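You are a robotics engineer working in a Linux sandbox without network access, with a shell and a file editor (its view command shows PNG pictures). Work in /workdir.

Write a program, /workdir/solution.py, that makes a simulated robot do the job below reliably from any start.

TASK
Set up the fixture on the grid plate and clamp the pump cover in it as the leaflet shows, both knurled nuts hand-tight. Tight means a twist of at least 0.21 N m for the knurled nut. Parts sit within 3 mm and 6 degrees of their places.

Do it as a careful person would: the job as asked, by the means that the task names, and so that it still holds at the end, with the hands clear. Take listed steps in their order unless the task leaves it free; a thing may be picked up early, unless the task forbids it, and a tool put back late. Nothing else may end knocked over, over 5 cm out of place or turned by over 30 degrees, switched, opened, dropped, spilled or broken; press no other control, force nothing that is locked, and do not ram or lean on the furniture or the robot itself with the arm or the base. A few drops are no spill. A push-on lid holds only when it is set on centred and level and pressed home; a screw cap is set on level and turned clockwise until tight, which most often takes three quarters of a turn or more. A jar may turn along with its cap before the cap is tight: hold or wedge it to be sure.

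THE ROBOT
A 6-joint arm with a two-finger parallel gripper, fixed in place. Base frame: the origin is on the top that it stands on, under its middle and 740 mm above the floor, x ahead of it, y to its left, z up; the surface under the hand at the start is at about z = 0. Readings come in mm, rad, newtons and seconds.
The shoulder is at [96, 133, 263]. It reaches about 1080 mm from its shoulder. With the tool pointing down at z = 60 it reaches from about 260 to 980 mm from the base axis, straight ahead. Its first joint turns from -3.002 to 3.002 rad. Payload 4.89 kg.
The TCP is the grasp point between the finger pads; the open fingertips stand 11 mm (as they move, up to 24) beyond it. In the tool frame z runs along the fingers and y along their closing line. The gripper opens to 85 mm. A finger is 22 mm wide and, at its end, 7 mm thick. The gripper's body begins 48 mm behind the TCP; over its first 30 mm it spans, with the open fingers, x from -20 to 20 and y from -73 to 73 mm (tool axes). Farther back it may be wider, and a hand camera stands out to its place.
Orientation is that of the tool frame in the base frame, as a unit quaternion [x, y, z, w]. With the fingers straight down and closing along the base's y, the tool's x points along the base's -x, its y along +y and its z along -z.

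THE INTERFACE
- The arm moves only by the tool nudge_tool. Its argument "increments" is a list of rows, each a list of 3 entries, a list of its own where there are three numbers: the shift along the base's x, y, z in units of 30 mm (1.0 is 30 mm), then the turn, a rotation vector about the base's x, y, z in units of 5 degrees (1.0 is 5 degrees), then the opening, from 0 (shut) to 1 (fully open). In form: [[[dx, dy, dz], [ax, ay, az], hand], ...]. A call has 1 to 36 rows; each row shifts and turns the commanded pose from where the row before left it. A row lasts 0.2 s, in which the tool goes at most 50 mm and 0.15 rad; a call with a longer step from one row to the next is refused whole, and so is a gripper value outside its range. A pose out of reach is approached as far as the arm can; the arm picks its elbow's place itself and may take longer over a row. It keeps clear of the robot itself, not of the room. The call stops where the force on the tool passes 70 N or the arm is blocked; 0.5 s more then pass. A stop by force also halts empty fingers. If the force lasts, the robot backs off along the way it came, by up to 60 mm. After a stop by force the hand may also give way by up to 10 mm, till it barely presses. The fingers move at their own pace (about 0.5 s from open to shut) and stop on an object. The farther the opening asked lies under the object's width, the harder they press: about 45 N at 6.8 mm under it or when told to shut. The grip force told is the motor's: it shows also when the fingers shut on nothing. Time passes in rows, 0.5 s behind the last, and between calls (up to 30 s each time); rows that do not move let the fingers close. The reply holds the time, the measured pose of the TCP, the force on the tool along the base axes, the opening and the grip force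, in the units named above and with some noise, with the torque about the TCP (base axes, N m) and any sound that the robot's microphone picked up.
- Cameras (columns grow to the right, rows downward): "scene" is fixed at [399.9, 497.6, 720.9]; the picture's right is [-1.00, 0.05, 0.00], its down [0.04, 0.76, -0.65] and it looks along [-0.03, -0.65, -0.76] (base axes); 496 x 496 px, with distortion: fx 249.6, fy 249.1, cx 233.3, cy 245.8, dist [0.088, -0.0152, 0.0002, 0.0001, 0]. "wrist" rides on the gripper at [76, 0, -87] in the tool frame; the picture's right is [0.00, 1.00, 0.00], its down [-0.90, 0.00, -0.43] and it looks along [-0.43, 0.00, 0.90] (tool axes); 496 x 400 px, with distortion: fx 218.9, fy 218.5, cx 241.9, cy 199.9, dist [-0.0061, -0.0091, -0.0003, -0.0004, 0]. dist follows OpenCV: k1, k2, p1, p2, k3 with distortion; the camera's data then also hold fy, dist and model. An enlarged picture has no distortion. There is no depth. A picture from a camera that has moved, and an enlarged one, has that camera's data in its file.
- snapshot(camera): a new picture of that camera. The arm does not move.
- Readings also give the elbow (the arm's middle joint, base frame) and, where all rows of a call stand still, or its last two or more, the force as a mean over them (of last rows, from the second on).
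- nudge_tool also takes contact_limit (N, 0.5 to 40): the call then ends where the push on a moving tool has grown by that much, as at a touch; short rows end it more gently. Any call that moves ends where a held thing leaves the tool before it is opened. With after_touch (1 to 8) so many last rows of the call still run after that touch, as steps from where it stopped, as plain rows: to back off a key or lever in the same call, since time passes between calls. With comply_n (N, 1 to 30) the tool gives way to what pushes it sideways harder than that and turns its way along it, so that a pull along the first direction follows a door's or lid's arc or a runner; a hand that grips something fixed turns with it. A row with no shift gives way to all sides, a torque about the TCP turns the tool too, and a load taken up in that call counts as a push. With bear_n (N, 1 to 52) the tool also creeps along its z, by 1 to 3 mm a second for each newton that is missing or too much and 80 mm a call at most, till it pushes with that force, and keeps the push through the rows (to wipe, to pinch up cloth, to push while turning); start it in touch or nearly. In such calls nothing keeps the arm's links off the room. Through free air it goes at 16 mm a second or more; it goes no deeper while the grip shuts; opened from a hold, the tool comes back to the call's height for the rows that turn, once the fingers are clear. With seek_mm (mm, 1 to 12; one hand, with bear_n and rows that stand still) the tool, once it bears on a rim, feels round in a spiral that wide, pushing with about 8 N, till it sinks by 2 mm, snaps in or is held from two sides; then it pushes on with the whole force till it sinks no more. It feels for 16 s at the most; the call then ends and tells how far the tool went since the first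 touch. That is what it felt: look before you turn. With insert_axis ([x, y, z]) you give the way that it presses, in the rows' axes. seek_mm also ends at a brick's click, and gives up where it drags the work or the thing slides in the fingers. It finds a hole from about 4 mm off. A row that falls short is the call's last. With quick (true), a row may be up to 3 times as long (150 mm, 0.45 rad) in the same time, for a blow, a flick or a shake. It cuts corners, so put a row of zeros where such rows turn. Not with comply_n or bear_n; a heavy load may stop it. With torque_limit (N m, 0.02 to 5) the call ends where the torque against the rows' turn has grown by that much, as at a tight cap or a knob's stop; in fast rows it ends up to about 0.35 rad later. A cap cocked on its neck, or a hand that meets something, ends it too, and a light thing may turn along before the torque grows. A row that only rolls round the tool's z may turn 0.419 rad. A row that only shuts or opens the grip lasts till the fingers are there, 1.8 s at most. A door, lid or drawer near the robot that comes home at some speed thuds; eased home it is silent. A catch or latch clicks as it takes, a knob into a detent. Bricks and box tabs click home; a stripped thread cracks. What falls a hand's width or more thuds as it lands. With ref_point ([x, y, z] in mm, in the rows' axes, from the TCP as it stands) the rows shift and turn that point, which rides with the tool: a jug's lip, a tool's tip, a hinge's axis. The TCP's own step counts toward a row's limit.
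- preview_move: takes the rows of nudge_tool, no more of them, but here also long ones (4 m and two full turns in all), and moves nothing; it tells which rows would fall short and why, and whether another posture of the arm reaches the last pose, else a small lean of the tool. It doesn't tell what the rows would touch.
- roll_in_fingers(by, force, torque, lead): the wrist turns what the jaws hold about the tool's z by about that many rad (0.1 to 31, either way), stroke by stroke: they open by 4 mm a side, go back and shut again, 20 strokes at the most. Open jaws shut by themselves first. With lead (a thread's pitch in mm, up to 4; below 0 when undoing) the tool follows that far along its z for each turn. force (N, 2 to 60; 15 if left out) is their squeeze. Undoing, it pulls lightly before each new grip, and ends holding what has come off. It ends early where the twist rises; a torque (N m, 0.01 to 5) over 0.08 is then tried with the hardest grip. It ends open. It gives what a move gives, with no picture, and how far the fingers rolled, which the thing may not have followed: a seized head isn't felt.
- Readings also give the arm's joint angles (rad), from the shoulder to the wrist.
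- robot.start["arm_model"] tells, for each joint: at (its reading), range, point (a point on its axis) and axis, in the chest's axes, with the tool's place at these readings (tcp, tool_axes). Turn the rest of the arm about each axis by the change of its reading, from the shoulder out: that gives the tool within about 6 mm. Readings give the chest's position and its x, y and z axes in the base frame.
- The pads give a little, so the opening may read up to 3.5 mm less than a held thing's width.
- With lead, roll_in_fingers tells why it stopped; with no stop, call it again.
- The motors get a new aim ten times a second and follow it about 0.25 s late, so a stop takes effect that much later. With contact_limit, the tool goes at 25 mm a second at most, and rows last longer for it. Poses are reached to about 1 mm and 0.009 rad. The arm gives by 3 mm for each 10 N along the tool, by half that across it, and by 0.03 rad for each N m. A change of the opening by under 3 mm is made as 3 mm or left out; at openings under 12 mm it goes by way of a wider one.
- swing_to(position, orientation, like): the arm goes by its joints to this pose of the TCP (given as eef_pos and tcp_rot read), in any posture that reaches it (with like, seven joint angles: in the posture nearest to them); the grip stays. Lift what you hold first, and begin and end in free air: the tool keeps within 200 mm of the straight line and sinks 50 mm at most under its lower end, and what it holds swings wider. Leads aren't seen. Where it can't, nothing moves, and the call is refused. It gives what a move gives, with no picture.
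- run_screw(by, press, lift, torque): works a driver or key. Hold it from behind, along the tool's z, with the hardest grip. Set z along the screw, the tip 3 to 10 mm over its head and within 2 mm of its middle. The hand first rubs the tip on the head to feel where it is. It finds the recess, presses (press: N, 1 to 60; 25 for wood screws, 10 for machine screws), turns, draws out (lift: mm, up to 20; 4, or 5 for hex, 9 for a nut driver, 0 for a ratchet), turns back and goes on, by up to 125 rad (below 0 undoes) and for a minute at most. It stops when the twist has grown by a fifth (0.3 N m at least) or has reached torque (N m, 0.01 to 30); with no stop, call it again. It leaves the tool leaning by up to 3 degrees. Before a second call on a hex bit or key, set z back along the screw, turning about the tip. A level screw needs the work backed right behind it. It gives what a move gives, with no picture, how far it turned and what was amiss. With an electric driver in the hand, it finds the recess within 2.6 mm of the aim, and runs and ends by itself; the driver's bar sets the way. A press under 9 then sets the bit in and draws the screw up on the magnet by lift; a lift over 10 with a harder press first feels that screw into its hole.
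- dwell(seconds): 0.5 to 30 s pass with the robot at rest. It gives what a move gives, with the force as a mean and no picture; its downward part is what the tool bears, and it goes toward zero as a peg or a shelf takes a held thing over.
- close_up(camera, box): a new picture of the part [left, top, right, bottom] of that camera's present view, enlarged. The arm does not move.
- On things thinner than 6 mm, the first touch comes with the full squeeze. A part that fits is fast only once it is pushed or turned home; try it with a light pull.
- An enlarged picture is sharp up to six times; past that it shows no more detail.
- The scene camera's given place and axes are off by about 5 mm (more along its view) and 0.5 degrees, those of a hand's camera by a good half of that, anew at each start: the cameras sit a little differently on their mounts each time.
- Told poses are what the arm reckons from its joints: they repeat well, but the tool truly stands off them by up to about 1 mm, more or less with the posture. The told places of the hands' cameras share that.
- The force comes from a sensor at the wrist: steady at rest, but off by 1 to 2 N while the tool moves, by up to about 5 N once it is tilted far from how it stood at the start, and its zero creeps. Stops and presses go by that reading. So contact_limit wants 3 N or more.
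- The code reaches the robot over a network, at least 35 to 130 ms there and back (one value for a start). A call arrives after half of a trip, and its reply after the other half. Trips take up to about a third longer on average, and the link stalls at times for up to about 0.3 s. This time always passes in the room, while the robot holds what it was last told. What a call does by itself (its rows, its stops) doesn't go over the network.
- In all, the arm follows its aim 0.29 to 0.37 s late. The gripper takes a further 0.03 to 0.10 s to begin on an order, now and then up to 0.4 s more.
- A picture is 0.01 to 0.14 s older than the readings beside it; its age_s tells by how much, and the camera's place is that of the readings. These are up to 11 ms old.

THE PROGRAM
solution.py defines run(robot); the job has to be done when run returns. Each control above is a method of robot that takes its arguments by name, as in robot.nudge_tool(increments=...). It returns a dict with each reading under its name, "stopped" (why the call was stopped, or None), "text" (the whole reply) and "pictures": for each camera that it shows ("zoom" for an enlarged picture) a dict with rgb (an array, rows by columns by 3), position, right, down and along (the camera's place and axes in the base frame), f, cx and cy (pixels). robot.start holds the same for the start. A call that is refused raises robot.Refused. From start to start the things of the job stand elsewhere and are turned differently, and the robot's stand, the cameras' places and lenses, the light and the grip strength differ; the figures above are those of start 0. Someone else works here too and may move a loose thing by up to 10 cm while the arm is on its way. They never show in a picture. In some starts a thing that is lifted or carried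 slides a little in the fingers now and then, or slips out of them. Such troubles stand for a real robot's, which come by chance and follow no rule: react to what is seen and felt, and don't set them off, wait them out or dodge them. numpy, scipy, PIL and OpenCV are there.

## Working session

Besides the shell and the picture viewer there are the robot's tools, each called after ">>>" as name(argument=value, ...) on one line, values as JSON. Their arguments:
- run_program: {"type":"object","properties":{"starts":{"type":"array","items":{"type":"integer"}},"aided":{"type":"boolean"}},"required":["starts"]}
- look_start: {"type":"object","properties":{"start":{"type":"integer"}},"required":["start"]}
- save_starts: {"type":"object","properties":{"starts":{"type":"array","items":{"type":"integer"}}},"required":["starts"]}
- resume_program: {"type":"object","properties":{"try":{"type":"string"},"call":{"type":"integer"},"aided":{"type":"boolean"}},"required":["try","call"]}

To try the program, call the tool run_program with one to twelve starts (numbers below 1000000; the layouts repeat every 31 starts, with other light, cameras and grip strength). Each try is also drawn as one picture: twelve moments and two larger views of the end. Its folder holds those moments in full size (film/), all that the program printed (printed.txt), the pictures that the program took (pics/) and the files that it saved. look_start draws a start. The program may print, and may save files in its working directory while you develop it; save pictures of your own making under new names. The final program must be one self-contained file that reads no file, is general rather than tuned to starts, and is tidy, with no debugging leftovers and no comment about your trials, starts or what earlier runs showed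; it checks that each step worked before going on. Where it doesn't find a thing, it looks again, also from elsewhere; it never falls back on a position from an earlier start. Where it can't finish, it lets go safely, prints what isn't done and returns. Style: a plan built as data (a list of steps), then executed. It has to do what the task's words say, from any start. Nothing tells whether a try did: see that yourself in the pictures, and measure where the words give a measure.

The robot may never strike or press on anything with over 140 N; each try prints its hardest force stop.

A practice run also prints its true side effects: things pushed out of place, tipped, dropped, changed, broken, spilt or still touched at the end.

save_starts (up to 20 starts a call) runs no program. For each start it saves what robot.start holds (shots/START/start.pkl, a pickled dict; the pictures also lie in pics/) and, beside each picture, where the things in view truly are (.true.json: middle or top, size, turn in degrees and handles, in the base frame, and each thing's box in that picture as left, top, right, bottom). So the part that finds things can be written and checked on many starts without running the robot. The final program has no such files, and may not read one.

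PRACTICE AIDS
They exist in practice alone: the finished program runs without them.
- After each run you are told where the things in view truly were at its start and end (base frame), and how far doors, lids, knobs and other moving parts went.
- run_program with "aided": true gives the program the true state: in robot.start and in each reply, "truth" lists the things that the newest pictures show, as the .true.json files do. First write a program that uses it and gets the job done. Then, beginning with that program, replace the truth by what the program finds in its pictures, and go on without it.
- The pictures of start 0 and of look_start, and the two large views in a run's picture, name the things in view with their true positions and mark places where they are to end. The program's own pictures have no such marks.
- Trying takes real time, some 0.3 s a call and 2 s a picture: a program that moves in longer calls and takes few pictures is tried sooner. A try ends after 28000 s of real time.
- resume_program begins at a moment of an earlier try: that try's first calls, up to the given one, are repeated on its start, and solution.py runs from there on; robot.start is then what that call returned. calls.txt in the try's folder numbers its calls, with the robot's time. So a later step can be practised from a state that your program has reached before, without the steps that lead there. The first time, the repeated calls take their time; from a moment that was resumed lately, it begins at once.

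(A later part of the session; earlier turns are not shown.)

```bash
cd /workdir && sh build.sh && wc -l src/*.py solution.py && cat build.sh && cat src/00_head.py src/05_debug.py src/10_geom.py
```

```text
    54 src/00_head.py
    30 src/05_debug.py
   201 src/10_geom.py
   101 src/20_things.py
   176 src/30_arm.py
   430 src/40_eye.py
   116 src/45_cell.py
   157 src/48_room.py
   579 src/50_job.py
  1844 solution.py
  3688 total
#!/bin/sh
cd /workdir; cat src/[0-9]*.py > solution.py; python3 -c "import ast;ast.parse(open('solution.py').read())"
"""Set up the pump cover fixture on the grid plate and clamp the cover in it.

Lengths are in mm and angles in rad. A pose is a 4 x 4 matrix. The plate's frame has its
origin in the middle of its top face, x to the right and y to the back as the leaflet draws
it (the labelled side is the front). A part's frame has its origin under its middle, z up.
"""
from collections import Counter, namedtuple
from contextlib import suppress
from functools import cached_property
from itertools import islice, product
from operator import itemgetter

import cv2
import numpy as np
from scipy.ndimage import map_coordinates
from scipy.optimize import least_squares
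from scipy.spatial import KDTree
from scipy.spatial.transform import Rotation

UP = np.array([0.0, 0.0, 1.0])
DEG = np.pi / 180
first = itemgetter(0)

# ---------------------------------------------------------------- the plan

Step = namedtuple("Step", "action kind seat yaw")

PLAN = [
    Step("fit", "rest pad", (-40, 40, -14), 0),
    Step("fit", "rest pad", (40, -40, -14), 0),
    Step("fit", "locating pin", (40, 40, -14), 0),
    Step("fit", "locating pin", (-40, -40, -14), 0),
    Step("press", "pump cover", (0, 0, 14), 0),
    Step("fit", "heel post", (-120, 0, -14), 0),
    Step("fit", "heel post", (120, 0, -14), 0),
    Step("fit", "clamp strap", (-86, 0, 28), 0),
    Step("fit", "clamp strap", (86, 0, 28), np.pi),
    Step("fit", "thick washer", (-80, 0, 40), 0),
    Step("fit", "thick washer", (80, 0, 40), 0),
    Step("screw", "knurled nut", (-80, 0, 46), 0),
    Step("screw", "knurled nut", (80, 0, 46), 0),
    Step("fit", "datum ball", (120, -40, -14), 0),
]


TIGHT = 0.35  # N m, the twist to which the nuts are turned
ATTEMPTS = 8  # at each step
TIME_ALLOWED = 3000  # s


class Trouble(Exception):
    """A move or a check went wrong; the step can be tried again."""


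DEBUG = True
import pickle as _pk
_count = [0]
def keep_view(view, reply):
    view.index = _count[0]; _count[0] += 1
    view.eye.truth = reply.get("truth")
    _pk.dump(dict(pic=reply["pictures"]["zoom"], mount=view.eye.mount, tool=view.tool, opening=view.opening, truth=reply.get("truth"), corr=view.eye.correction, time=view.eye.arm.state["time"]), open("view%03d.pkl" % view.index, "wb"))
def log(*a):
    with open("log.txt", "a") as f:
        print(*[np.round(np.float64(x), 2).tolist() if isinstance(x, (np.ndarray, float, np.floating)) else x for x in a], file=f)
say = log
def pp(T):
    return np.r_[T[:3, 3], np.degrees(rotvec(T))].round(2).tolist()
def tell(eye, thing):
    c = [t for t in getattr(eye, 'truth', None) or [] if t['name'] == thing.name]
    if c:
        t = min(c, key=lambda t: np.linalg.norm(thing.middle - t['centre']))
        say('    truth', t['centre'], t['yaw'], t['tilt'], 'err', thing.middle - t['centre'], 'tilt', tilt_of(thing.at) / DEG)

def save_state(job, tag):
    c = job.cell
    import os, resource, time
    say('      mem', resource.getrusage(0).ru_maxrss // 1024, 'cpu', time.process_time())
    if not os.path.exists('ground.pkl'): _pk.dump(vars(c.ground), open('ground.pkl', 'wb'))
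    _pk.dump(dict(arm={k: v for k, v in vars(job.arm).items() if k not in ('robot', 'state')},
                  eye={k: v for k, v in vars(job.scout.eye).items() if k != 'arm'},
                  cell={k: v for k, v in vars(c).items() if k not in ('ground', 'things')},
                  things=[(t.name, t.at) for t in c.things],
                  done=[(PLAN.index(s), c.things.index(t)) for s, t in job.done.items()], lead=job.lead),
             open('state%s_%07.1f.pkl' % (tag, job.arm.state['time']), 'wb'))
# ---------------------------------------------------------------- geometry

def pose(place=(0, 0, 0), turn=(0, 0, 0)):
    """The pose with that place and that rotation vector."""
    matrix = np.eye(4)
    matrix[:3, :3] = Rotation.from_rotvec(turn).as_matrix()
    matrix[:3, 3] = place
    return matrix


def upright(place, yaw=0.0):
    return pose(place, yaw * UP)


def inverse(matrix):
    return np.linalg.inv(matrix)


def carry(matrix, points):
    """Points of a frame, in the frame that its pose is given in."""
    return np.asarray(points, float) @ matrix[:3, :3].T + matrix[:3, 3]


def shifted(matrix, by):
    return pose(by) @ matrix


def turned(matrix, turn, about):
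    return pose(about, turn) @ pose(-np.asarray(about, float)) @ matrix


def rotvec(matrix):
    return Rotation.from_matrix(matrix[:3, :3]).as_rotvec()


def unit(vectors):
    return vectors / (np.linalg.norm(vectors, axis=-1, keepdims=True) + 1e-12)


def swing(start, end):
    """The rotation vector that takes one direction to another by the shortest way."""
    normal = np.cross(start, end)
    return unit(normal) * np.arctan2(np.linalg.norm(normal), np.dot(start, end))


def wrap(angle):
    return (angle + np.pi) % (2 * np.pi) - np.pi


def yaw_of(matrix):
    return np.arctan2(matrix[1, 0], matrix[0, 0])


def tilt_of(matrix):
    return np.arccos(np.clip(matrix[2, 2], -1, 1))


def tipped(place, yaw, tilt):
    """The pose whose z has tipped by that much towards yaw."""
    return upright(place, yaw) @ pose(turn=(0, tilt, 0))


def hand_pose(place, yaw, lean=0.0):
    """Fingers down and the camera on the side away from yaw; a lean lifts the camera."""
    return tipped(place, yaw, np.pi + lean)


def lattice(*ranges):
    """All points whose coordinates are taken from these ranges."""
    return np.stack(np.meshgrid(*ranges, indexing="ij"), -1).reshape(-1, len(ranges)).astype(float)


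def within(reach, step=1.0):
    """Numbers a step apart from -reach to reach, with 0 among them."""
    return step * np.arange(-int(reach / step), int(reach / step) + 1)


def apart(a, b):
    """How far points are apart, seen from above."""
    return np.linalg.norm(np.asarray(a)[..., :2] - np.asarray(b)[..., :2], axis=-1)


def ring(centre, radius, spacing=1.5):
    """Points and tangents (n x 2 x 3) of a level circle."""
    count = int(np.clip(2 * np.pi * radius / spacing, 16, 64))
    angle = np.linspace(0, 2 * np.pi, count, endpoint=False)
    out = np.c_[np.cos(angle), np.sin(angle), 0 * angle]
    return np.stack([np.asarray(centre) + radius * out, np.cross(UP, out)], 1)


def line(start, end, spacing=1.5):
    """Points and tangents (n x 2 x 3) of a straight edge."""
    start, way = np.asarray(start, float), np.subtract(end, start)
    count = int(np.clip(np.linalg.norm(way) / spacing, 1, 40))
    points = start + np.outer((np.arange(count) + 0.5) / count, way)
    return np.stack([points, np.tile(unit(way), (count, 1))], 1)


def loop(corners):
    return np.concatenate([line(a, b) for a, b in zip(corners, np.roll(corners, -1, 0))])


def octagon(x, y, cut):
    return [(x, cut - y), (x, y - cut), (x - cut, y), (cut - x, y),
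            (-x, y - cut), (-x, cut - y), (cut - x, -y), (x - cut, -y)]


class Shape:
    """A solid made of a turned profile, a flat convex slab and a ball, less its holes.

    profile: (radius, z) from the foot up; slab: (corners anticlockwise, bottom, top);
    holes: (x, y, radius, z of the mouth); ball: (radius, z).
    """

    def __init__(self, profile=None, slab=None, holes=(), ball=None, chamfer=0.8):
        self.profile = None if profile is None else np.array(profile, float)
        self.slab, self.holes, self.ball = slab, holes, ball
        creases = [ring((0, 0, z), r) for r, z in profile or ()]
        if slab:
            corners = np.array(slab[0], float)
            self.sides = unit(np.roll(corners, -1, 0) - corners) @ [[0, -1], [1, 0]]
            self.reach = (self.sides * corners).sum(1)
            before = np.roll(self.sides, 1, 0)
            mitre = (self.sides + before) / (1 + (self.sides * before).sum(1))[:, None]
            for inset, z in ((0, slab[1]), (0, slab[2] - chamfer), (chamfer, slab[2])):
                creases.append(loop(np.c_[corners - inset * mitre, np.full(len(corners), z)]))
        for x, y, r, z in holes:
            creases += [ring((x, y, z - chamfer), r), ring((x, y, z), r + chamfer)]
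        self.chamfer = chamfer
        self.creases = np.concatenate(creases)
        self.cloud = np.concatenate([self.creases[::2, 0], *self._skin()])
        low, high = self.cloud.min(0), self.cloud.max(0)
        self.box = np.array([[low * (1, 0, 1), high]])
        self.middle = (low + high) / 2 * UP
        inner = lattice(*np.linspace(low, high, 12)[1:-1].T)
        inner = inner[self.contains(inner, 1.2)]
        self.core = inner[np.linspace(0, len(inner) - 1, 40).astype(int)]

    def _skin(self):
        """Points on the faces between the creases."""
        if self.profile is not None:
            for z in np.arange(self.profile[0, 1] + 4, self.profile[-1, 1], 6):
                yield ring((0, 0, z), self._girth(z), 4)[:, 0]
        if self.slab:
            corners, _, top = self.slab
            grid = lattice(*(within(reach, 5) for reach in np.max(corners, 0)), [top])
            yield grid[(grid[:, :2] @ self.sides.T <= self.reach).all(1)]
        if self.ball:
            radius, z = self.ball
            for angle in (-0.7, 0, 0.7, 1.5):
                yield ring((0, 0, z + radius * np.sin(angle)), radius * np.cos(angle), 4)[:, 0]

    def _girth(self, z):
        heights = self.profile[:, 1] + 1e-6 * np.arange(len(self.profile))
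        return np.interp(z, heights, self.profile[:, 0], left=0, right=0)

    def contains(self, points, skin=0.05):
        xy, z = points[..., :2], points[..., 2]
        solid = np.zeros(z.shape, bool)
        if self.profile is not None:
            solid |= np.linalg.norm(xy, axis=-1) < self._girth(z) - skin
        if self.slab:
            inset = skin + np.maximum(0, z - self.slab[2] + self.chamfer)
            solid |= (((xy @ self.sides.T - self.reach).max(-1) < -inset)
                      & (z > self.slab[1]) & (z < self.slab[2]))
        if self.ball:
            solid |= np.linalg.norm(points - self.ball[1] * UP, axis=-1) < self.ball[0] - skin
        for x, y, r, mouth in self.holes:
            flare = np.clip(z - mouth + self.chamfer, 0, self.chamfer)
            solid &= np.linalg.norm(xy - (x, y), axis=-1) > r + flare + skin
        return solid

    def _limbs(self, eye):
        """Where the round faces turn away from the eye."""
        if self.profile is not None:
            bearing, distance = np.arctan2(eye[1], eye[0]), np.hypot(*eye[:2]) + 1e-9
            for (r0, z0), (r1, z1) in zip(self.profile, self.profile[1:]):
                if z1 - z0 > 2:
                    cosine = (r0 + (r1 - r0) / (z1 - z0) * (eye[2] - z0)) / distance
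                    for side in (-1, 1) if abs(cosine) < 0.9 else ():
                        angle = bearing + side * np.arccos(cosine)
                        out = np.array([np.cos(angle), np.sin(angle), 0])
                        yield line(r0 * out + z0 * UP, r1 * out + z1 * UP, 2)
        if self.ball:
            centre = self.ball[1] * UP
            facing = pose(turn=swing(UP, unit(eye - centre)))[:3, :3]
            yield ring((0, 0, 0), self.ball[0]) @ facing.T + [centre, (0, 0, 0)]

    def edges(self, eye):
        """Points and tangents of the edges that can be seen from eye."""
        edges = np.concatenate([self.creases, *self._limbs(eye)])
        steps = np.geomspace(0.3, 60, 20)[:, None]
        rays = edges[:, :1] + unit(eye - edges[:, :1]) * steps
        return edges[~self.contains(rays).any(1)]

    def resting(self, at, spot):
        """The pose turned like at, with the shape's middle over spot and its underside on it."""
        lowest = carry(at, self.cloud)[:, 2].min()
        return shifted(at, spot - np.r_[carry(at, self.middle)[:2], lowest])
```

```bash
cd /workdir && cat src/20_things.py src/30_arm.py
```

```text
# ---------------------------------------------------------------- the things

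PLATE_THICK = 22
STUD_TOP = 55
THREAD_PITCH = 1.25
STUDS = [(-80, 0, 0), (80, 0, 0)]
GRID = np.array([(x, y, 0) for x in range(-120, 121, 40) for y in (-40, 0, 40)
                 if (x, y, 0) not in STUDS], float)
GRID_RIMS = np.concatenate([ring(hole - depth * UP, radius) for hole in GRID
                            for radius, depth in ((6.2, 0.9), (7.1, 0))])
PLATE = Shape(slab=(octagon(145, 65, 4), -PLATE_THICK, 0))
PLATE_TABS = Shape(slab=(octagon(166, 12, 1), -PLATE_THICK, -10))
STUD = Shape([(7.5, 0), (7.5, 6), (4, 6), (4, STUD_TOP - 2), (3, STUD_TOP)])
PEG_SHOULDER = 14  # the washers wait on pegs
PEG = Shape([(7, 0), (7, PEG_SHOULDER), (3.2, PEG_SHOULDER), (3.2, 20)])
STRIP = Shape(slab=(octagon(54, 15, 1), 0, 5))  # it carries the two pegs
LEAFLET_WIDTH = 420  # a tent card, with its origin in the middle of its front foot
LEAFLET = np.array([(x, y, z) for x in within(LEAFLET_WIDTH / 2, 15) for foot in (0, 193)
                    for y, z in np.linspace((foot, 0), (150, 265), 21)])

ROUND = np.arange(24) * 15 * DEG
LEANS = within(145, 5) * DEG

# A way to pinch a part, in its frame: the width there, the points midway between the
# fingers' contacts, and the turns that the tool may have.
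Grip = namedtuple("Grip", "width contact turns")


def across(width, low, high, x=0, yaws=ROUND):
    """A grip on the sides, between two heights."""
    return Grip(width, lattice([x], [0], np.arange(low, high, 0.5) + 0.25),
                [hand_pose((0, 0, 0), yaw, lean) for yaw in yaws for lean in LEANS])


def endwise(length):
    """A grip on the top and the bottom of a part that has fallen on its side."""
    return Grip(length, lattice(within(2, 0.5), [0], [length / 2]),
                [upright((0, 0, 0), yaw) @ pose(turn=(side * np.pi / 2, 0, 0))
                 for yaw in ROUND for side in (1, -1)])


# floor: the least height of the fingertips when it stands; entry: how far over its seat it
# meets the fixture; rests: the tilts at which it can lie, in degrees; repeat: the turn after
# which it looks the same (0 for round parts); spare: grips that only serve to move it.
Kind = namedtuple("Kind", "shape colour floor entry rests repeat grips spare")

KINDS = {
    "rest pad": Kind(
        Shape([(4.5, 0), (5.5, 1.2), (5.5, 14), (10, 14), (10, 27), (9, 28)]),
        "grey", floor=16.5, entry=14, rests=(0, 90, 180, 72), repeat=0,
        grips=[across(20, 14, 27)], spare=[across(11, 1, 13), endwise(28)]),
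    "locating pin": Kind(
        Shape([(4.7, 0), (5.9, 1.5), (5.9, 14), (10, 14), (10, 28), (5, 28), (5, 37), (3.3, 40)]),
        "brass", floor=16.5, entry=14, rests=(0, 90), repeat=0,
        grips=[across(20, 14, 28)], spare=[across(11.8, 1, 13), across(10, 29, 37), endwise(40)]),
    "heel post": Kind(
        Shape([(4.5, 0), (5.4, 1.2), (5.4, 14), (10, 14), (10, 42), (4, 42), (4, 48), (2.3, 51)]),
        "red", floor=17, entry=14, rests=(0, 90), repeat=0,
        grips=[across(20, 14, 42)], spare=[across(10.8, 1, 13), endwise(51)]),
    "datum ball": Kind(
        Shape([(4.9, 0), (5.9, 1.2), (5.9, 14), (9, 14), (9, 24), (3.9, 24), (3.9, 35)],
              ball=(8, 42)),
        "grey", floor=16, entry=14, rests=(0, 93), repeat=0,
        grips=[across(18, 14, 24)], spare=[across(11.8, 1, 13), across(16, 40, 44), endwise(50)]),
    "pump cover": Kind(
        Shape([(21, 14), (21, 33), (20, 34), (11.4, 34)], (octagon(55, 55, 8), 0, 14),
              [(40, 40, 5.3, 14), (-40, -40, 5.3, 14), (40, -40, 3.2, 14), (-40, 40, 3.2, 14)]),
        "grey", floor=16.5, entry=12, rests=(0,), repeat=np.pi,
        grips=[across(42, 14, 33)], spare=[]),
    "clamp strap": Kind(
        Shape(slab=([(-46, -12), (32, -12), (46, -6), (46, 6), (32, 12), (-46, 12)], 0, 12),
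              holes=[(6, 0, 4.7, 12), (-34, 0, 4.7, 12)]),
        "blue", floor=2.5, entry=STUD_TOP - 28, rests=(0, 90), repeat=2 * np.pi,
        grips=[across(24, 0, 12, x, (0, np.pi)) for x in (0, -16, 16, -32)], spare=[endwise(12)]),
    "thick washer": Kind(
        Shape([(11, 0), (11, 5.4), (10.4, 6)], holes=[(0, 0, 4.25, 6)], chamfer=0.6),
        "grey", floor=0.8, entry=STUD_TOP - 40, rests=(0, 90), repeat=0,
        grips=[across(22, 0, 6)], spare=[endwise(6)]),
    "knurled nut": Kind(
        Shape([(5, 0), (8.3, 0), (9, 0.7), (9, 6.1), (15.1, 6.1), (15.8, 6.9), (15.8, 17.2),
               (15.2, 18)], holes=[(0, 0, 4.25, 18)], chamfer=0.3),
        "grey", floor=4.5, entry=STUD_TOP - 46, rests=(0, 42, 90, 180), repeat=0,
        grips=[across(31.5, 6, 17.5)], spare=[endwise(18)]),
}


class Thing:
    """A part, where it was last seen."""

    def __init__(self, name, at):
        self.name, self.kind, self.shape, self.at = name, KINDS[name], KINDS[name].shape, at

    @property
    def middle(self):
        return carry(self.at, self.shape.middle)

    @property
    def cloud(self):
        return carry(self.at, self.shape.cloud)


# ---------------------------------------------------------------- the arm

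FULL_OPENING = 85.0


def fingertip(opening):
    """How far the fingertips stand beyond the TCP: they move on an arc."""
    return np.sqrt(57.15 ** 2 - (opening / 2 - 4.9) ** 2) - 32.6


def hand_boxes(opening):
    """Boxes (low, high) in the tool's frame round the +y half of the hand, fingers first."""
    tip, y = fingertip(opening), opening / 2
    return np.array([[(-11, y, tip - 6), (11, y + 9, tip)],
                     [(-11, y, tip - 38), (11, y + 17, tip - 6)],
                     [(-20, y, tip - 72), (20, y + 32, tip - 38)],
                     [(-20, 0, -100), (20, 70, -45)],
                     [(-45, 0, -200), (45, 45, -70)],
                     [(40, 0, -122), (100, 18, -80)],
                     [(-66, 0, -122), (-38, 22, -72)]])


def hand_corners(opening):
    """The corners of the hand's boxes, those of the fingertips first."""
    return np.concatenate([lattice(*box.T) * (1, side, 1)
                           for box in hand_boxes(opening) for side in (1, -1)])


def box_gap(points, boxes):
    """The least distance of the points from the boxes and their mirror images in y."""
    folded = np.c_[points[:, 0], np.abs(points[:, 1]), points[:, 2]][:, None]
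    out = np.maximum(boxes[:, 0] - folded, folded - boxes[:, 1])
    gaps = np.linalg.norm(np.maximum(out, 0), axis=-1) + np.minimum(out.max(-1), 0)
    return gaps.min(initial=np.inf)


def rod_gap(points, start, end, radius):
    way = end - start
    along = np.clip((points - start) @ way / (way @ way), 0, 1)
    return np.linalg.norm(points - start - np.outer(along, way), axis=1).min(initial=np.inf) - radius


Posture = namedtuple("Posture", "pan roll rods")


class Arm:
    """The robot's controls, and the geometry of its links."""

    def __init__(self, robot):
        self.robot, self.state = robot, robot.start
        self.grip = self.state["opening"]
        model = robot.start["arm_model"]
        axes = np.array(robot.start["chest axes"])
        points = np.array(model["point"]) @ axes + robot.start["chest position"]
        tcp = np.array(model["tcp"]) @ axes + robot.start["chest position"]
        across, length = np.array(model["axis"][1]) @ axes, np.linalg.norm
        self.base = points[0]
        self.offsets = (points[[3, 5]] - self.base) @ across
        self.upper = length(np.cross(points[3] - points[1], across))
        self.fore = length(points[4] - points[3])
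        self.reach = (tcp - points[5]) @ (np.array(model["axis"][6]) @ axes)
        self.wrist = abs((tcp - points[5]) @ (np.array(model["axis"][5]) @ axes))
        self.roll_limit = model["range"][6][1] - 0.05

    def call(self, control, **arguments):
        try:
            self.state = getattr(self.robot, control)(**arguments)
        except self.robot.Refused as refusal:
            raise Trouble(f"the robot refused: {refusal}") from refusal
        if DEBUG:
            s = self.state
            log('     ', control.replace('nudge_tool', '>'), {k: v for k, v in arguments.items() if k != 'increments'} or '', s['time'], s['eef_pos'], s['contact_force'], s['opening'], (s['stopped'] or '').split(';')[0], [l for l in s['text'].split('\n') if not l.startswith(('time','eef','tcp','contact_f','ft_t','opening','finger_f','joint','elbow','chest','stopped'))] or '')
        return self.state

    @property
    def at(self):
        return pose(self.state["eef_pos"], Rotation.from_quat(self.state["tcp_rot"]).as_rotvec())

    @property
    def opening(self):
        return self.state["opening"]

    def posture(self, tool):
        """How the arm stands with the tool at that pose, or None if it can't."""
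        knuckle = tool[:3, 3] - self.reach * tool[:3, 2]
        x, y, _ = knuckle - self.base
        if np.hypot(x, y) < self.offsets[1] + 60:
            return None
        pan = np.arctan2(y, x) - np.arcsin(self.offsets[1] / np.hypot(x, y))
        across = np.array([-np.sin(pan), np.cos(pan), 0])
        ahead = unit(np.cross(tool[:3, 2], across))
        wrist = knuckle - self.wrist * ahead
        fore_end = wrist - (self.offsets[1] - self.offsets[0]) * across
        shoulder = self.base + self.offsets[0] * across
        span = np.linalg.norm(fore_end - shoulder)
        if not 170 < span < self.upper + self.fore - 8:
            return None
        along = (span ** 2 + self.upper ** 2 - self.fore ** 2) / (2 * span)
        way = (fore_end - shoulder) / span
        elbow = shoulder + along * way + np.sqrt(self.upper ** 2 - along ** 2) * np.cross(way, across)
        roll = np.arctan2(ahead @ tool[:3, 1], -ahead @ tool[:3, 0])
        rods = [(elbow, fore_end, 44), (fore_end - 22 * across, wrist, 46),
                (wrist - 20 * ahead, knuckle, 46),
                (knuckle - 20 * tool[:3, 2], knuckle + 100 * tool[:3, 2], 46)]
        return Posture(pan, roll, rods) if abs(roll) < self.roll_limit else None

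    def has_play(self, tool):
        """Whether the arm can also back off from that pose, rise from it and roll a little."""
        around = [tool @ pose((0, 0, -50), side * 0.08 * UP) for side in (1, -1)]
        return all(self.posture(other) for other in [tool, shifted(tool, 90 * UP), *around])

    def path(self, goal, start=None, stride=40.0):
        """Poses on the straight way to goal, turning the way round that the wrist allows."""
        start = self.at if start is None else start
        leans = [swing(-UP, tool[:3, 2]) for tool in (start, goal)]
        yaws = [yaw_of(pose(turn=-lean) @ tool) + np.pi for lean, tool in zip(leans, (start, goal))]
        turn, before, after = wrap(yaws[1] - yaws[0]), self.posture(start), self.posture(goal)
        if after is None:
            raise Trouble("a pose is out of the arm's reach")
        if before is not None:
            allowed = wrap(after.pan - before.pan) - (after.roll - before.roll)
            turn = allowed + wrap(turn - allowed)
        way = goal[:3, 3] - start[:3, 3]
        angle = np.hypot(turn, np.linalg.norm(leans[1] - leans[0]))
        count = int(np.ceil(max(np.linalg.norm(way) / stride, angle / 0.13, 1)))
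        return [pose(start[:3, 3] + t * way, leans[0] + t * (leans[1] - leans[0]))
                @ hand_pose((0, 0, 0), yaws[0] + t * turn) for t in np.linspace(0, 1, count + 1)]

    def _row(self, start, end, count=1):
        """A row that goes one of count equal steps from one pose to another."""
        shift, turn = end[:3, 3] - start[:3, 3], rotvec(end @ inverse(start))
        return [(shift / count / 30).tolist(), (turn / count / (5 * DEG)).tolist(),
                float(np.clip(self.grip / FULL_OPENING, 0, 1))]

    def allows(self, poses):
        """Whether the arm can go through the poses without meeting the robot or its cameras."""
        poses = poses[::1 + len(poses) // 35] + poses[-1:]
        rows = [self._row(a, b) for a, b in zip([self.at] + poses, poses)]
        return "fall short" not in self.robot.preview_move(increments=rows)["text"]

    def follow(self, poses, opening=None, **guard):
        """Go through the poses, a row for each. Tells whether it got there without a touch."""
        self.grip = self.grip if opening is None else opening
        rows = []
        for a, b in zip([self.at] + poses, poses):
            count = 1 + int(max(np.linalg.norm((b - a)[:3, 3]) / 48,
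                                np.linalg.norm(rotvec(b @ inverse(a))) / 0.145))
            rows += count * [self._row(a, b, count)]
        for start in range(0, len(rows), 36):
            stopped = self.call("nudge_tool", increments=rows[start:start + 36], **guard)["stopped"]
            if stopped and not (guard and "as was asked" in stopped):
                raise Trouble(stopped)
            if stopped:
                return False
        if np.linalg.norm(self.at[:3, 3] - poses[-1][:3, 3]) > 8:
            raise Trouble("the arm fell short of its goal")
        return True

    def go(self, goal, opening=None, stride=40.0, **guard):
        """Go straight to goal. Tells whether it got there without a touch."""
        return self.follow(self.path(goal, stride=stride)[1:], opening, **guard)

    def aim(self, goal, tolerance):
        """A short, careful move that is repeated while the joints' play leaves it off its goal."""
        for _ in range(3):
            off = np.linalg.norm((goal - self.at)[:3, 3] * (1, 1, 0.5))
            askew = np.linalg.norm(rotvec(inverse(goal) @ self.at))
            if max(off, 60 * askew) < tolerance or not self.go(goal, stride=5, contact_limit=8):
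                break

    def still(self, rows=1, opening=None, **guard):
        """Rows that stand still, to work the fingers or to press."""
        self.grip = self.grip if opening is None else opening
        return self.call("nudge_tool", increments=[self._row(self.at, self.at)] * rows, **guard)
```

```bash
cd /workdir && cat src/40_eye.py
```

```text
# ---------------------------------------------------------------- pictures

CLEAR_ROWS = 212  # the hand never shows in the rows of the wrist picture above this one
DIRECTIONS = 12  # that the edges in a picture are sorted into
BLOB_HEIGHT = 14  # over the table, at which a patch of colour is taken to lie

# log(red / green) and log(blue / green), counted from the table's, and how much they vary.
HUES = {"table": (0, 0, 0.045), "grey": (0.14, 0.13, 0.055), "brass": (0.33, -0.42, 0.13),
        "red": (1.0, -0.07, 0.27), "blue": (-0.17, 0.48, 0.13)}


def camera_pose(picture):
    axes = np.transpose([picture[axis] for axis in ("right", "down", "along")])
    return pose(picture["position"], Rotation.from_matrix(axes).as_rotvec())


def disc(radius):
    return cv2.getStructuringElement(cv2.MORPH_ELLIPSE, (2 * int(round(radius)) + 1,) * 2)


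class View:
    """An enlarged picture of the wrist camera, with the camera's and the tool's pose."""

    def __init__(self, picture, eye, tool, opening, shrink=1):
        self.picture, self.eye, self.tool, self.opening = picture, eye, tool, opening
        self.focal = picture["f"] / shrink
        self.centre = np.array([picture["cx"], picture["cy"]]) / shrink - 0.5
        self.rgb = cv2.resize(picture["rgb"].astype(np.float32), None, fx=1 / shrink,
                              fy=1 / shrink, interpolation=cv2.INTER_AREA)
        self.size = np.array(self.rgb.shape[1::-1])
        soft = cv2.GaussianBlur(np.sqrt((self.rgb + 2) / 255), (0, 0), 0.9)
        self.slopes = [cv2.Sobel(soft, -1, *order, scale=1 / 8) for order in ((1, 0), (0, 1))]
        self.grain = 0.002 + 2.5 * np.median(np.linalg.norm(self.slopes[0], axis=-1))
        self._shrunk = {}

    def coarse(self, point, density=1.5):
        """The same view with about so many pixels to a mm at that point."""
        shrink = int(round(self.scale(point) / density))
        if shrink > 1 and shrink not in self._shrunk:
            self._shrunk[shrink] = View(self.picture, self.eye, self.tool, self.opening, shrink)
        return self._shrunk.get(shrink, self)

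    @cached_property
    def paints(self):
        """For each colour, where the picture has it."""
        light = np.log(cv2.GaussianBlur(self.rgb, (0, 0), 0.8) + 6) - self.eye.table_light
        hue, level = light[..., ::2] - light[..., 1:2], light.mean(2)
        nearest = np.argmin([np.linalg.norm(hue - centre, axis=-1) / spread
                             for *centre, spread in HUES.values()], 0)
        paints = {name: nearest == index for index, name in enumerate(HUES)}
        black = paints["table"] & (level < -0.9)
        paints["table"] &= ~black
        paints["grey"] |= black
        paints["pale"] = paints["grey"] & (level > -0.6)
        return {name: mask.astype(np.uint8) for name, mask in paints.items()}

    @cached_property
    def contrasts(self):
        """For each direction, from 0 to 255: where the picture has an edge across it."""
        angles = np.arange(DIRECTIONS, dtype=np.float32) * np.pi / DIRECTIONS
        edges = (self._strength(*self.slopes, n)[1] for n in np.c_[np.cos(angles), np.sin(angles)])
        return [cv2.convertScaleAbs(cv2.GaussianBlur(e, (0, 0), 0.8), alpha=255) for e in edges]

    @property
    def camera(self):
        return self.tool @ self.eye.mount @ self.eye.correction

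    def project(self, points):
        local = carry(inverse(self.camera), points)
        return local[..., :2] / np.maximum(local[..., 2:], 1) * self.focal + self.centre

    def ground(self, pixels, z):
        """Where the rays through these pixels meet the level z."""
        flat = (np.asarray(pixels, float) - self.centre) / self.focal
        rays = np.concatenate([flat, np.ones_like(flat[..., :1])], -1) @ self.camera[:3, :3].T
        origin = self.camera[:3, 3]
        return origin + rays * (z - origin[2]) / np.minimum(rays[..., 2:], -1e-3)

    def scale(self, point):
        """Pixels to a mm at that point."""
        return self.focal / carry(inverse(self.camera), point)[2]

    @staticmethod
    def sample(image, pixels):
        pixels = pixels.astype(np.float32)
        return cv2.remap(image, pixels[..., 0], pixels[..., 1], cv2.INTER_LINEAR,
                         borderMode=cv2.BORDER_REPLICATE)

    def shows(self, points, margin=2):
        """Which points lie in the picture and not behind the hand."""
        points = np.asarray(points, float)
        pixels = self.project(points)
        inside = ((pixels > margin) & (pixels < self.size - 1 - margin)).all(-1)
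        local = inverse(self.tool)
        origin = carry(local, self.camera[:3, 3])
        rays = (carry(local, points) - origin)[..., None, :] + 1e-9
        boxes = hand_boxes(self.opening + 2)[:4]
        boxes = np.concatenate([boxes, boxes * (1, -1, 1)])
        a, b = (boxes[:, 0] - origin) / rays, (boxes[:, 1] - origin) / rays
        enter, leave = np.minimum(a, b).max(-1), np.maximum(a, b).min(-1)
        return inside & ~((enter < leave) & (enter < 1) & (leave > 0)).any(-1)

    def outline(self, shape, at):
        """The shape's edges that this view shows, in the shape's frame."""
        edges = shape.edges(carry(inverse(at), self.camera[:3, 3]))
        return edges[self.shows(carry(at, edges[:, 0]))]

    def trace(self, edges, at):
        """The edges' pixels, and their normals in the picture."""
        pixels = self.project(carry(at, edges[:, 0]))
        along = unit(self.project(carry(at, edges[:, 0] + 0.1 * edges[:, 1])) - pixels)
        return pixels, along @ [[0, 1], [-1, 0]]

    def _strength(self, dx, dy, normal):
        """From 0 to 1: how clearly these slopes are those of an edge with that normal."""
        nx, ny = normal[..., :1], normal[..., 1:]
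        slope = np.maximum(np.linalg.norm(dx * nx + dy * ny, axis=-1)
                           - np.linalg.norm(dy * nx - dx * ny, axis=-1), 0)
        return slope, slope ** 2 / (slope ** 2 + self.grain ** 2)

    def snap(self, pixels, normals, reach):
        """The picture's edges near the pixels: how far along the normals, and how clear."""
        steps = np.linspace(-2.5, 2.5, 21) * reach
        probes = pixels[:, None] + steps[:, None] * normals[:, None]
        slope, clear = self._strength(*(self.sample(s, probes) for s in self.slopes),
                                      normals[:, None])
        near = np.exp(-0.5 * (steps / reach) ** 2)
        weight = (slope * clear) ** 1.5 * near + 1e-9
        return weight @ steps / weight.sum(1), (clear * near).max(1)

    def match(self, edges, at, shifts, paint=None, core=()):
        """For each shift of the pose: the share of the edges that fit, less where the
        points of the core don't have that paint."""
        pixels, normals = self.trace(edges, at)
        middle = carry(at, edges[:, 0].mean(0))
        offsets = self.project(middle + shifts) - self.project(middle)
        low = offsets.min(0)
        size = np.ceil(offsets.max(0) - low).astype(int) + 2

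        def mean(images, pixels):
            total = sum(cv2.getRectSubPix(image, size.tolist(), centre.tolist(), None, cv2.CV_32F)
                        for image, centre in zip(images, pixels + low + (size - 1) / 2))
            return map_coordinates(total, (offsets - low).T[::-1], order=1) / len(pixels)

        sectors = np.round(np.arctan2(normals[:, 1], normals[:, 0]) / np.pi * DIRECTIONS)
        share = mean([self.contrasts[int(sector) % DIRECTIONS] for sector in sectors], pixels) / 255
        if len(core):
            share *= np.minimum(mean([self.paints[paint]] * len(core), self.project(core)) / 0.6, 1)
        return share

    def scores(self, kind, at, shifts):
        """How well a part fits at each shift of its pose, and how many of its edges show."""
        edges, core = self.outline(kind.shape, at), carry(at, kind.shape.core)
        if len(edges) < 12:
            return np.zeros(len(shifts)), 1e-9
        edges, shown = edges[::1 + len(edges) // 120], len(edges)
        return self.match(edges, at, shifts, kind.colour, core[self.shows(core)]), shown

    def agreement(self, kind, at):
        """From 0 to 1: how well a part at that pose explains the picture."""
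        edges, core = self.outline(kind.shape, at), carry(at, kind.shape.core)
        core = core[self.shows(core)]
        if len(edges) < 12 or not len(core):
            return 0.0
        painted = self.sample(self.coarse(core[0]).paints[kind.colour],
                              self.coarse(core[0]).project(core)[None]).mean()
        return self.snap(*self.trace(edges, at), 1.0)[1].mean() * min(painted / 0.6, 1)

    def detail(self, points):
        """How much fine print there is on a face, given as a plan of its points."""
        face = self.sample(np.log(self.rgb.mean(2) + 8), self.project(points))
        return np.median(np.abs(cv2.GaussianBlur(face, (0, 0), 1.5) - cv2.GaussianBlur(face, (0, 0), 6)))

    def blobs(self, kind, level, known):
        """Places at that level where there is a patch of the part's colour and about its
        size, outside the known clouds of points."""
        mask = self.paints[kind.colour].copy()
        scale = self.scale(self.ground(self.size / 2, level))
        for cloud in known:
            cloud = cloud[carry(inverse(self.camera), cloud)[:, 2] > 20]
            if not len(cloud):
                continue
            pixels = np.clip(self.project(cloud), -5000, 5000).astype(np.int32)
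            cv2.fillConvexPoly(mask, cv2.convexHull(pixels), 0)
        length, width = np.ptp(kind.shape.cloud, axis=0).max(), np.ptp(kind.shape.cloud[:, 1])
        outlines = cv2.findContours(mask, cv2.RETR_LIST, cv2.CHAIN_APPROX_SIMPLE)[0]
        for outline in outlines:
            if cv2.contourArea(outline) < (0.6 * width * scale) ** 2:
                cv2.fillPoly(mask, [outline], 1)
        solid = cv2.distanceTransform(mask, cv2.DIST_L2, 3) / scale
        spots = []
        for least in (0.12 * width, 0.3 * width):
            _, _, stats, centres = cv2.connectedComponentsWithStats((solid > least).astype(np.uint8))
            spots += [self.ground(centre, level) for (*_, area), centre in zip(stats[1:], centres[1:])
                      if (0.4 * width - 2 * least) * width < area / scale ** 2 < 2 * length * width]
        return [spot for spot in spots if self.shows(spot)]


def refine(views, shape, at, spread, axes=np.eye(3)):
    """Fit a shape's pose to the edges in the views.

    spread: how far it may be off along and about the axes (columns), in mm and rad.
    """
    spread, change, centre, start = np.array(spread, float), np.zeros(6), carry(at, shape.middle), at

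    def moved(change):
        step = change * spread
        return shifted(turned(start, axes @ step[3:], centre), axes @ step[:3])

    for reach in (3, 2, 2, 1.5, 1.2, 1.2):
        rows = [np.zeros((0, 8))]
        for view in views:
            edges = view.outline(shape, at)
            if len(edges) >= 12:
                pixels, normals = view.trace(edges, at)
                slopes = [((view.project(carry(moved(change + 0.01 * d), edges[:, 0])) - pixels)
                           * normals).sum(1) / 0.01 for d in np.eye(6)]
                rows.append(np.transpose([*view.snap(pixels, normals, reach), *slopes]))
        rows = np.concatenate(rows)
        offsets, clear, slopes, step = rows[:, 0], rows[:, 1], rows[:, 2:], np.zeros(6)
        for _ in range(3):
            weight = clear ** 2 / (1 + ((offsets - slopes @ step) / (0.6 * reach)) ** 2) / reach ** 2
            step = np.linalg.solve(slopes.T * weight @ slopes + np.eye(6),
                                   slopes.T * weight @ offsets - change)
        change += step
        at = moved(change)
    return at


def seek(views, kind, guesses, shifts, spread, axes=np.eye(3), density=3.0):
    """The pose, near a guess moved by one of the shifts, at which a part fits the views best.

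    Gives its agreement and the pose.
    """
    coarse, rough, fitted = [view.coarse(guesses[0][:3, 3], density) for view in views], [], []
    for at in guesses:
        scores, weights = zip(*(view.scores(kind, at, shifts) for view in coarse))
        total = np.average(scores, 0, weights) - 0.0005 * np.linalg.norm(shifts, axis=1)
        for _ in range(1 + (len(guesses) < 4)):
            rough.append((total.max(), shifted(at, shifts[total.argmax()])))
            total[np.linalg.norm(shifts - shifts[total.argmax()], axis=1) < 2] = 0
    rough.sort(key=first, reverse=True)
    for score, at in rough[:3]:
        if score > max(0.15, 0.8 * rough[0][0]):
            for stage in (coarse, views) if density < 2 else (views,):
                at = refine(stage, kind.shape, at, spread, axes)
            fitted.append((np.mean([view.agreement(kind, at) for view in views]), at))
    return max(fitted, key=first, default=(0.0, guesses[0]))


class Eye:
    """The wrist camera."""

    def __init__(self, arm):
        self.arm = arm
        picture = arm.robot.start["pictures"]["wrist"]
        self.mount = inverse(arm.at) @ camera_pose(picture)
        self.correction = np.eye(4)
        self.table_light = None
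        self.focal, self.centre = picture["f"], np.array([picture["cx"], picture["cy"]])
        self.size = np.array(picture["rgb"].shape[1::-1], float)

    def shoot(self, low, high):
        """A view of that part of the picture, placed where the arm reckons its tool to be."""
        box = np.r_[np.maximum(low, 0), np.minimum(high, self.size)]
        reply = self.arm.robot.close_up(camera="wrist", box=box.round().astype(int).tolist())
        picture = reply["pictures"]["zoom"]
        tool = pose(self.arm.at[:3, 3], rotvec(camera_pose(picture) @ inverse(self.mount)))
        view = View(picture, self, tool, self.arm.opening)
        if DEBUG: keep_view(view, reply)
        return view

    def look(self, points, margin):
        """A picture of the points and so many mm round them."""
        local = carry(inverse(self.arm.at @ self.mount @ self.correction), np.atleast_2d(points))
        depth = np.maximum(local[:, 2:], 30)
        pixels, pad = local[:, :2] / depth * self.focal + self.centre, margin * self.focal / depth
        low = np.clip((pixels - pad).min(0), 0, self.size - 1)
        high = np.clip((pixels + pad).max(0), 0, self.size - 1)
        half = self.size / 2 * np.clip(((high - low) / self.size).max(), 1 / 6, 1)
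        middle = np.clip((low + high) / 2, half, self.size - half)
        return self.shoot(middle - half, middle + half)

    def take_table_colour(self, view, plate):
        """Colours are judged against that of the table round the plate."""
        around = lattice(within(200, 5), within(110, 5), [-PLATE_THICK])
        around = carry(plate, around[(np.abs(around[:, :2]) > (170, 85)).any(1)])
        colours = view.sample(view.rgb, view.project(around[view.shows(around)])[None])[0]
        self.table_light = np.median(np.log(colours + 6), 0)

    def stand(self, point, yaw, distance, slant=0.0, lean=0.0):
        """The tool's pose that has point at that distance, slant off the fingers' direction."""
        tool = hand_pose((0, 0, 0), yaw, lean)
        ray = tool[:3, :3] @ (-np.sin(slant), 0, np.cos(slant))
        return shifted(tool, point - distance * ray - carry(tool, self.mount[:3, 3]))

    def calibrate(self, views, plate, top):
        """Correct the camera's mount by views of the plate, whose top is at z = top.

        Gives the plate's pose and the share of the holes' rims that fits.
        """
        def place(x):
            self.correction = pose(x[:3], x[3:6] / 300)
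            return upright((x[6], x[7], top), x[8] / 100)

        x = np.r_[np.zeros(6), plate[:2, 3], 100 * yaw_of(plate)]
        for reach in (0, 3, 2, 1.5, 1.2, 1.2, 1.2):
            plate, seen = place(x), []
            for view in views:
                rims = GRID_RIMS[view.shows(carry(plate, GRID_RIMS[:, 0]))]
                pixels, normals = view.trace(rims, plate)
                if reach:
                    offsets, clear = view.snap(pixels, normals, reach)
                else:
                    shifts = lattice(within(14, 0.5), within(14, 0.5), [0])
                    shift = shifts[view.match(rims, plate, shifts).argmax()]
                    moved = view.project(carry(plate, rims[:, 0]) + shift) - pixels
                    offsets, clear = (moved * normals).sum(1), np.ones(len(rims))
                seen.append((view, rims[:, 0], pixels, normals, offsets, clear))

            def misfit(x):
                plate = place(x)
                return np.concatenate([x[:6] / 3] + [
                    clear * (((view.project(carry(plate, points)) - pixels) * normals).sum(1) - offsets)
                    for view, points, pixels, normals, offsets, clear in seen])

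            x = least_squares(misfit, x, loss="soft_l1", f_scale=0.5 * reach or 3, max_nfev=8).x
        return place(x), np.concatenate([entry[-1] for entry in seen]).mean()


def best_stamp(layers, step, turn):
    """The cell and the yaw at which points, laid on plans with x down the rows, score most.

    layers: pairs of a plan and its points. The score is the product of the layers' means.
    """
    margin = int(max(np.linalg.norm(points, axis=1).max() for _, points in layers) / step) + 2
    padded = [np.pad(plan.astype(np.float32), margin) for plan, _ in layers]
    (rows, columns), best = layers[0][0].shape, ((0, 0), 0.0, 0.0)
    for yaw in np.arange(0, turn, 1.5 * DEG):
        total = 1.0
        for plan, (_, points) in zip(padded, layers):
            cells = np.round(carry(upright((0, 0, 0), yaw), points) / step).astype(int) + margin
            total = total * sum(plan[i:i + rows, j:j + columns] for i, j, _ in cells) / len(cells)
        if total.max() > best[2]:
            best = (np.unravel_index(total.argmax(), total.shape), yaw, total.max())
    return best


def find_grid(view, z, step=2.0):
    """The pose at which the plate's holes fit the picture best, and the share that is there."""
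    corners = view.ground([(0, 0), (view.size[0], 0), view.size, (0, view.size[1])], z)[:, :2]
    below = view.camera[:2, 3]
    low, high = np.maximum(corners.min(0), below - 550), np.minimum(corners.max(0), below + 550)
    x, y = np.meshgrid(*(np.arange(a, b, step) for a, b in zip(low, high)), indexing="ij")
    pixels = view.project(np.dstack([x, y, np.full_like(x, z)]))
    light = np.log(view.sample(view.rgb.mean(2), pixels) + 8)
    around = cv2.morphologyEx(light, cv2.MORPH_CLOSE, np.ones((int(18 / step),) * 2))
    dark = np.minimum(cv2.GaussianBlur(around - light, (0, 0), 1.0) / 0.5, 1)
    dark *= ((pixels > 0) & (pixels < view.size)).all(-1)
    spots = np.maximum(dark - 2 * cv2.blur(dark, (int(40 / step),) * 2) + 0.2, 0) * (dark > 0.3)
    cell, yaw, share = best_stamp([(spots, GRID)], step, np.pi)
    return upright((x[cell], y[cell], z), yaw), share


class Ground:
    """A plan of the table round the plate, made from views."""

    STEP = 4
    BLOCK_HEIGHT = 25

    def __init__(self, views, plate):
        steps = within(680, self.STEP)
        cells = plate[:3, 3] + lattice(steps, steps, [-PLATE_THICK])
        self.cells = cells.reshape(len(steps), len(steps), 3)
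        self.on_plate = PLATE.contains(carry(inverse(plate), self.cells + UP), -8)
        self.bare = self._painted(views, 0, "table")
        self.pale = self._painted(views, 0, "pale")
        self.patches = {colour: self.cells[self._painted(views, BLOB_HEIGHT, colour)]
                        for colour in HUES if colour != "table"}
        self.solid = (self._painted(views, 0, "grey", "brass") & ~self.bare
                      & ~self._painted(views, self.BLOCK_HEIGHT, "table"))

    def _painted(self, views, height, *paints):
        """The cells that, at that height, have one of these paints in some view."""
        painted = np.zeros(self.cells.shape[:2], bool)
        for view in views:
            pixels = view.project(self.cells + height * UP)
            hit = view.sample(sum(view.paints[paint] for paint in paints), pixels) > 0.5
            hit &= ((pixels > 0) & (pixels < view.size)).all(-1)
            painted[hit] |= view.shows(self.cells[hit] + height * UP)
        return painted

    def is_new(self, spot, colour):
        """Whether there was nothing of that colour at the spot when the plan was made."""
        return apart(self.patches[colour], spot).min(initial=np.inf) > 6

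    def leaflet(self):
        """The leaflet's pose and how well it fits: a straight edge between paper and table."""
        half = LEAFLET_WIDTH / 2
        before = lattice(within(half, 20), [-5], [0])
        beside = lattice([-half - 20, -half - 6, half + 6, half + 20], [-5, 8], [0])
        behind = lattice(np.linspace(5 - half, half - 5, 16), [5, 50], [0])
        cell, yaw, share = best_stamp([(self.bare, np.r_[before, beside]),
                                       (self.pale & ~self.bare & ~self.on_plate, behind)],
                                      self.STEP, 2 * np.pi)
        return upright(self.cells[cell], yaw), share

    def blocks(self, things):
        """Points on the tops of broad things other than these, such as the rack."""
        solid = (self.solid & ~self.on_plate & (self._room(things) > 5)).astype(np.uint8)
        broad = cv2.dilate(cv2.erode(solid, disc(22 / self.STEP)), disc(32 / self.STEP))
        return self.cells[(solid & broad) > 0] + self.BLOCK_HEIGHT * UP

    def _room(self, things):
        clouds = np.concatenate([thing.cloud[::3, :2] for thing in things] + [[(1e6, 1e6)]])
        return KDTree(clouds).query(self.cells[..., :2], distance_upper_bound=200)[0]

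    def clearings(self, things, base, near):
        """A few places with much bare table round them, in easy reach and not far from near."""
        room = self.STEP * cv2.distanceTransform(self.bare.astype(np.uint8), cv2.DIST_L2, 3)
        merit = (np.minimum(np.minimum(room, self._room(things)), 100) - 0.08 * apart(self.cells, near)
                 - 0.3 * np.maximum(np.abs(apart(self.cells, base) - 520) - 100, 0))
        merit[np.minimum(room, self._room(things)) < 45] = -np.inf
        for _ in range(3):
            if merit.max() > -np.inf:
                spot = self.cells[np.unravel_index(merit.argmax(), merit.shape)]
                merit[apart(self.cells, spot) < 120] = -np.inf
                yield spot
```

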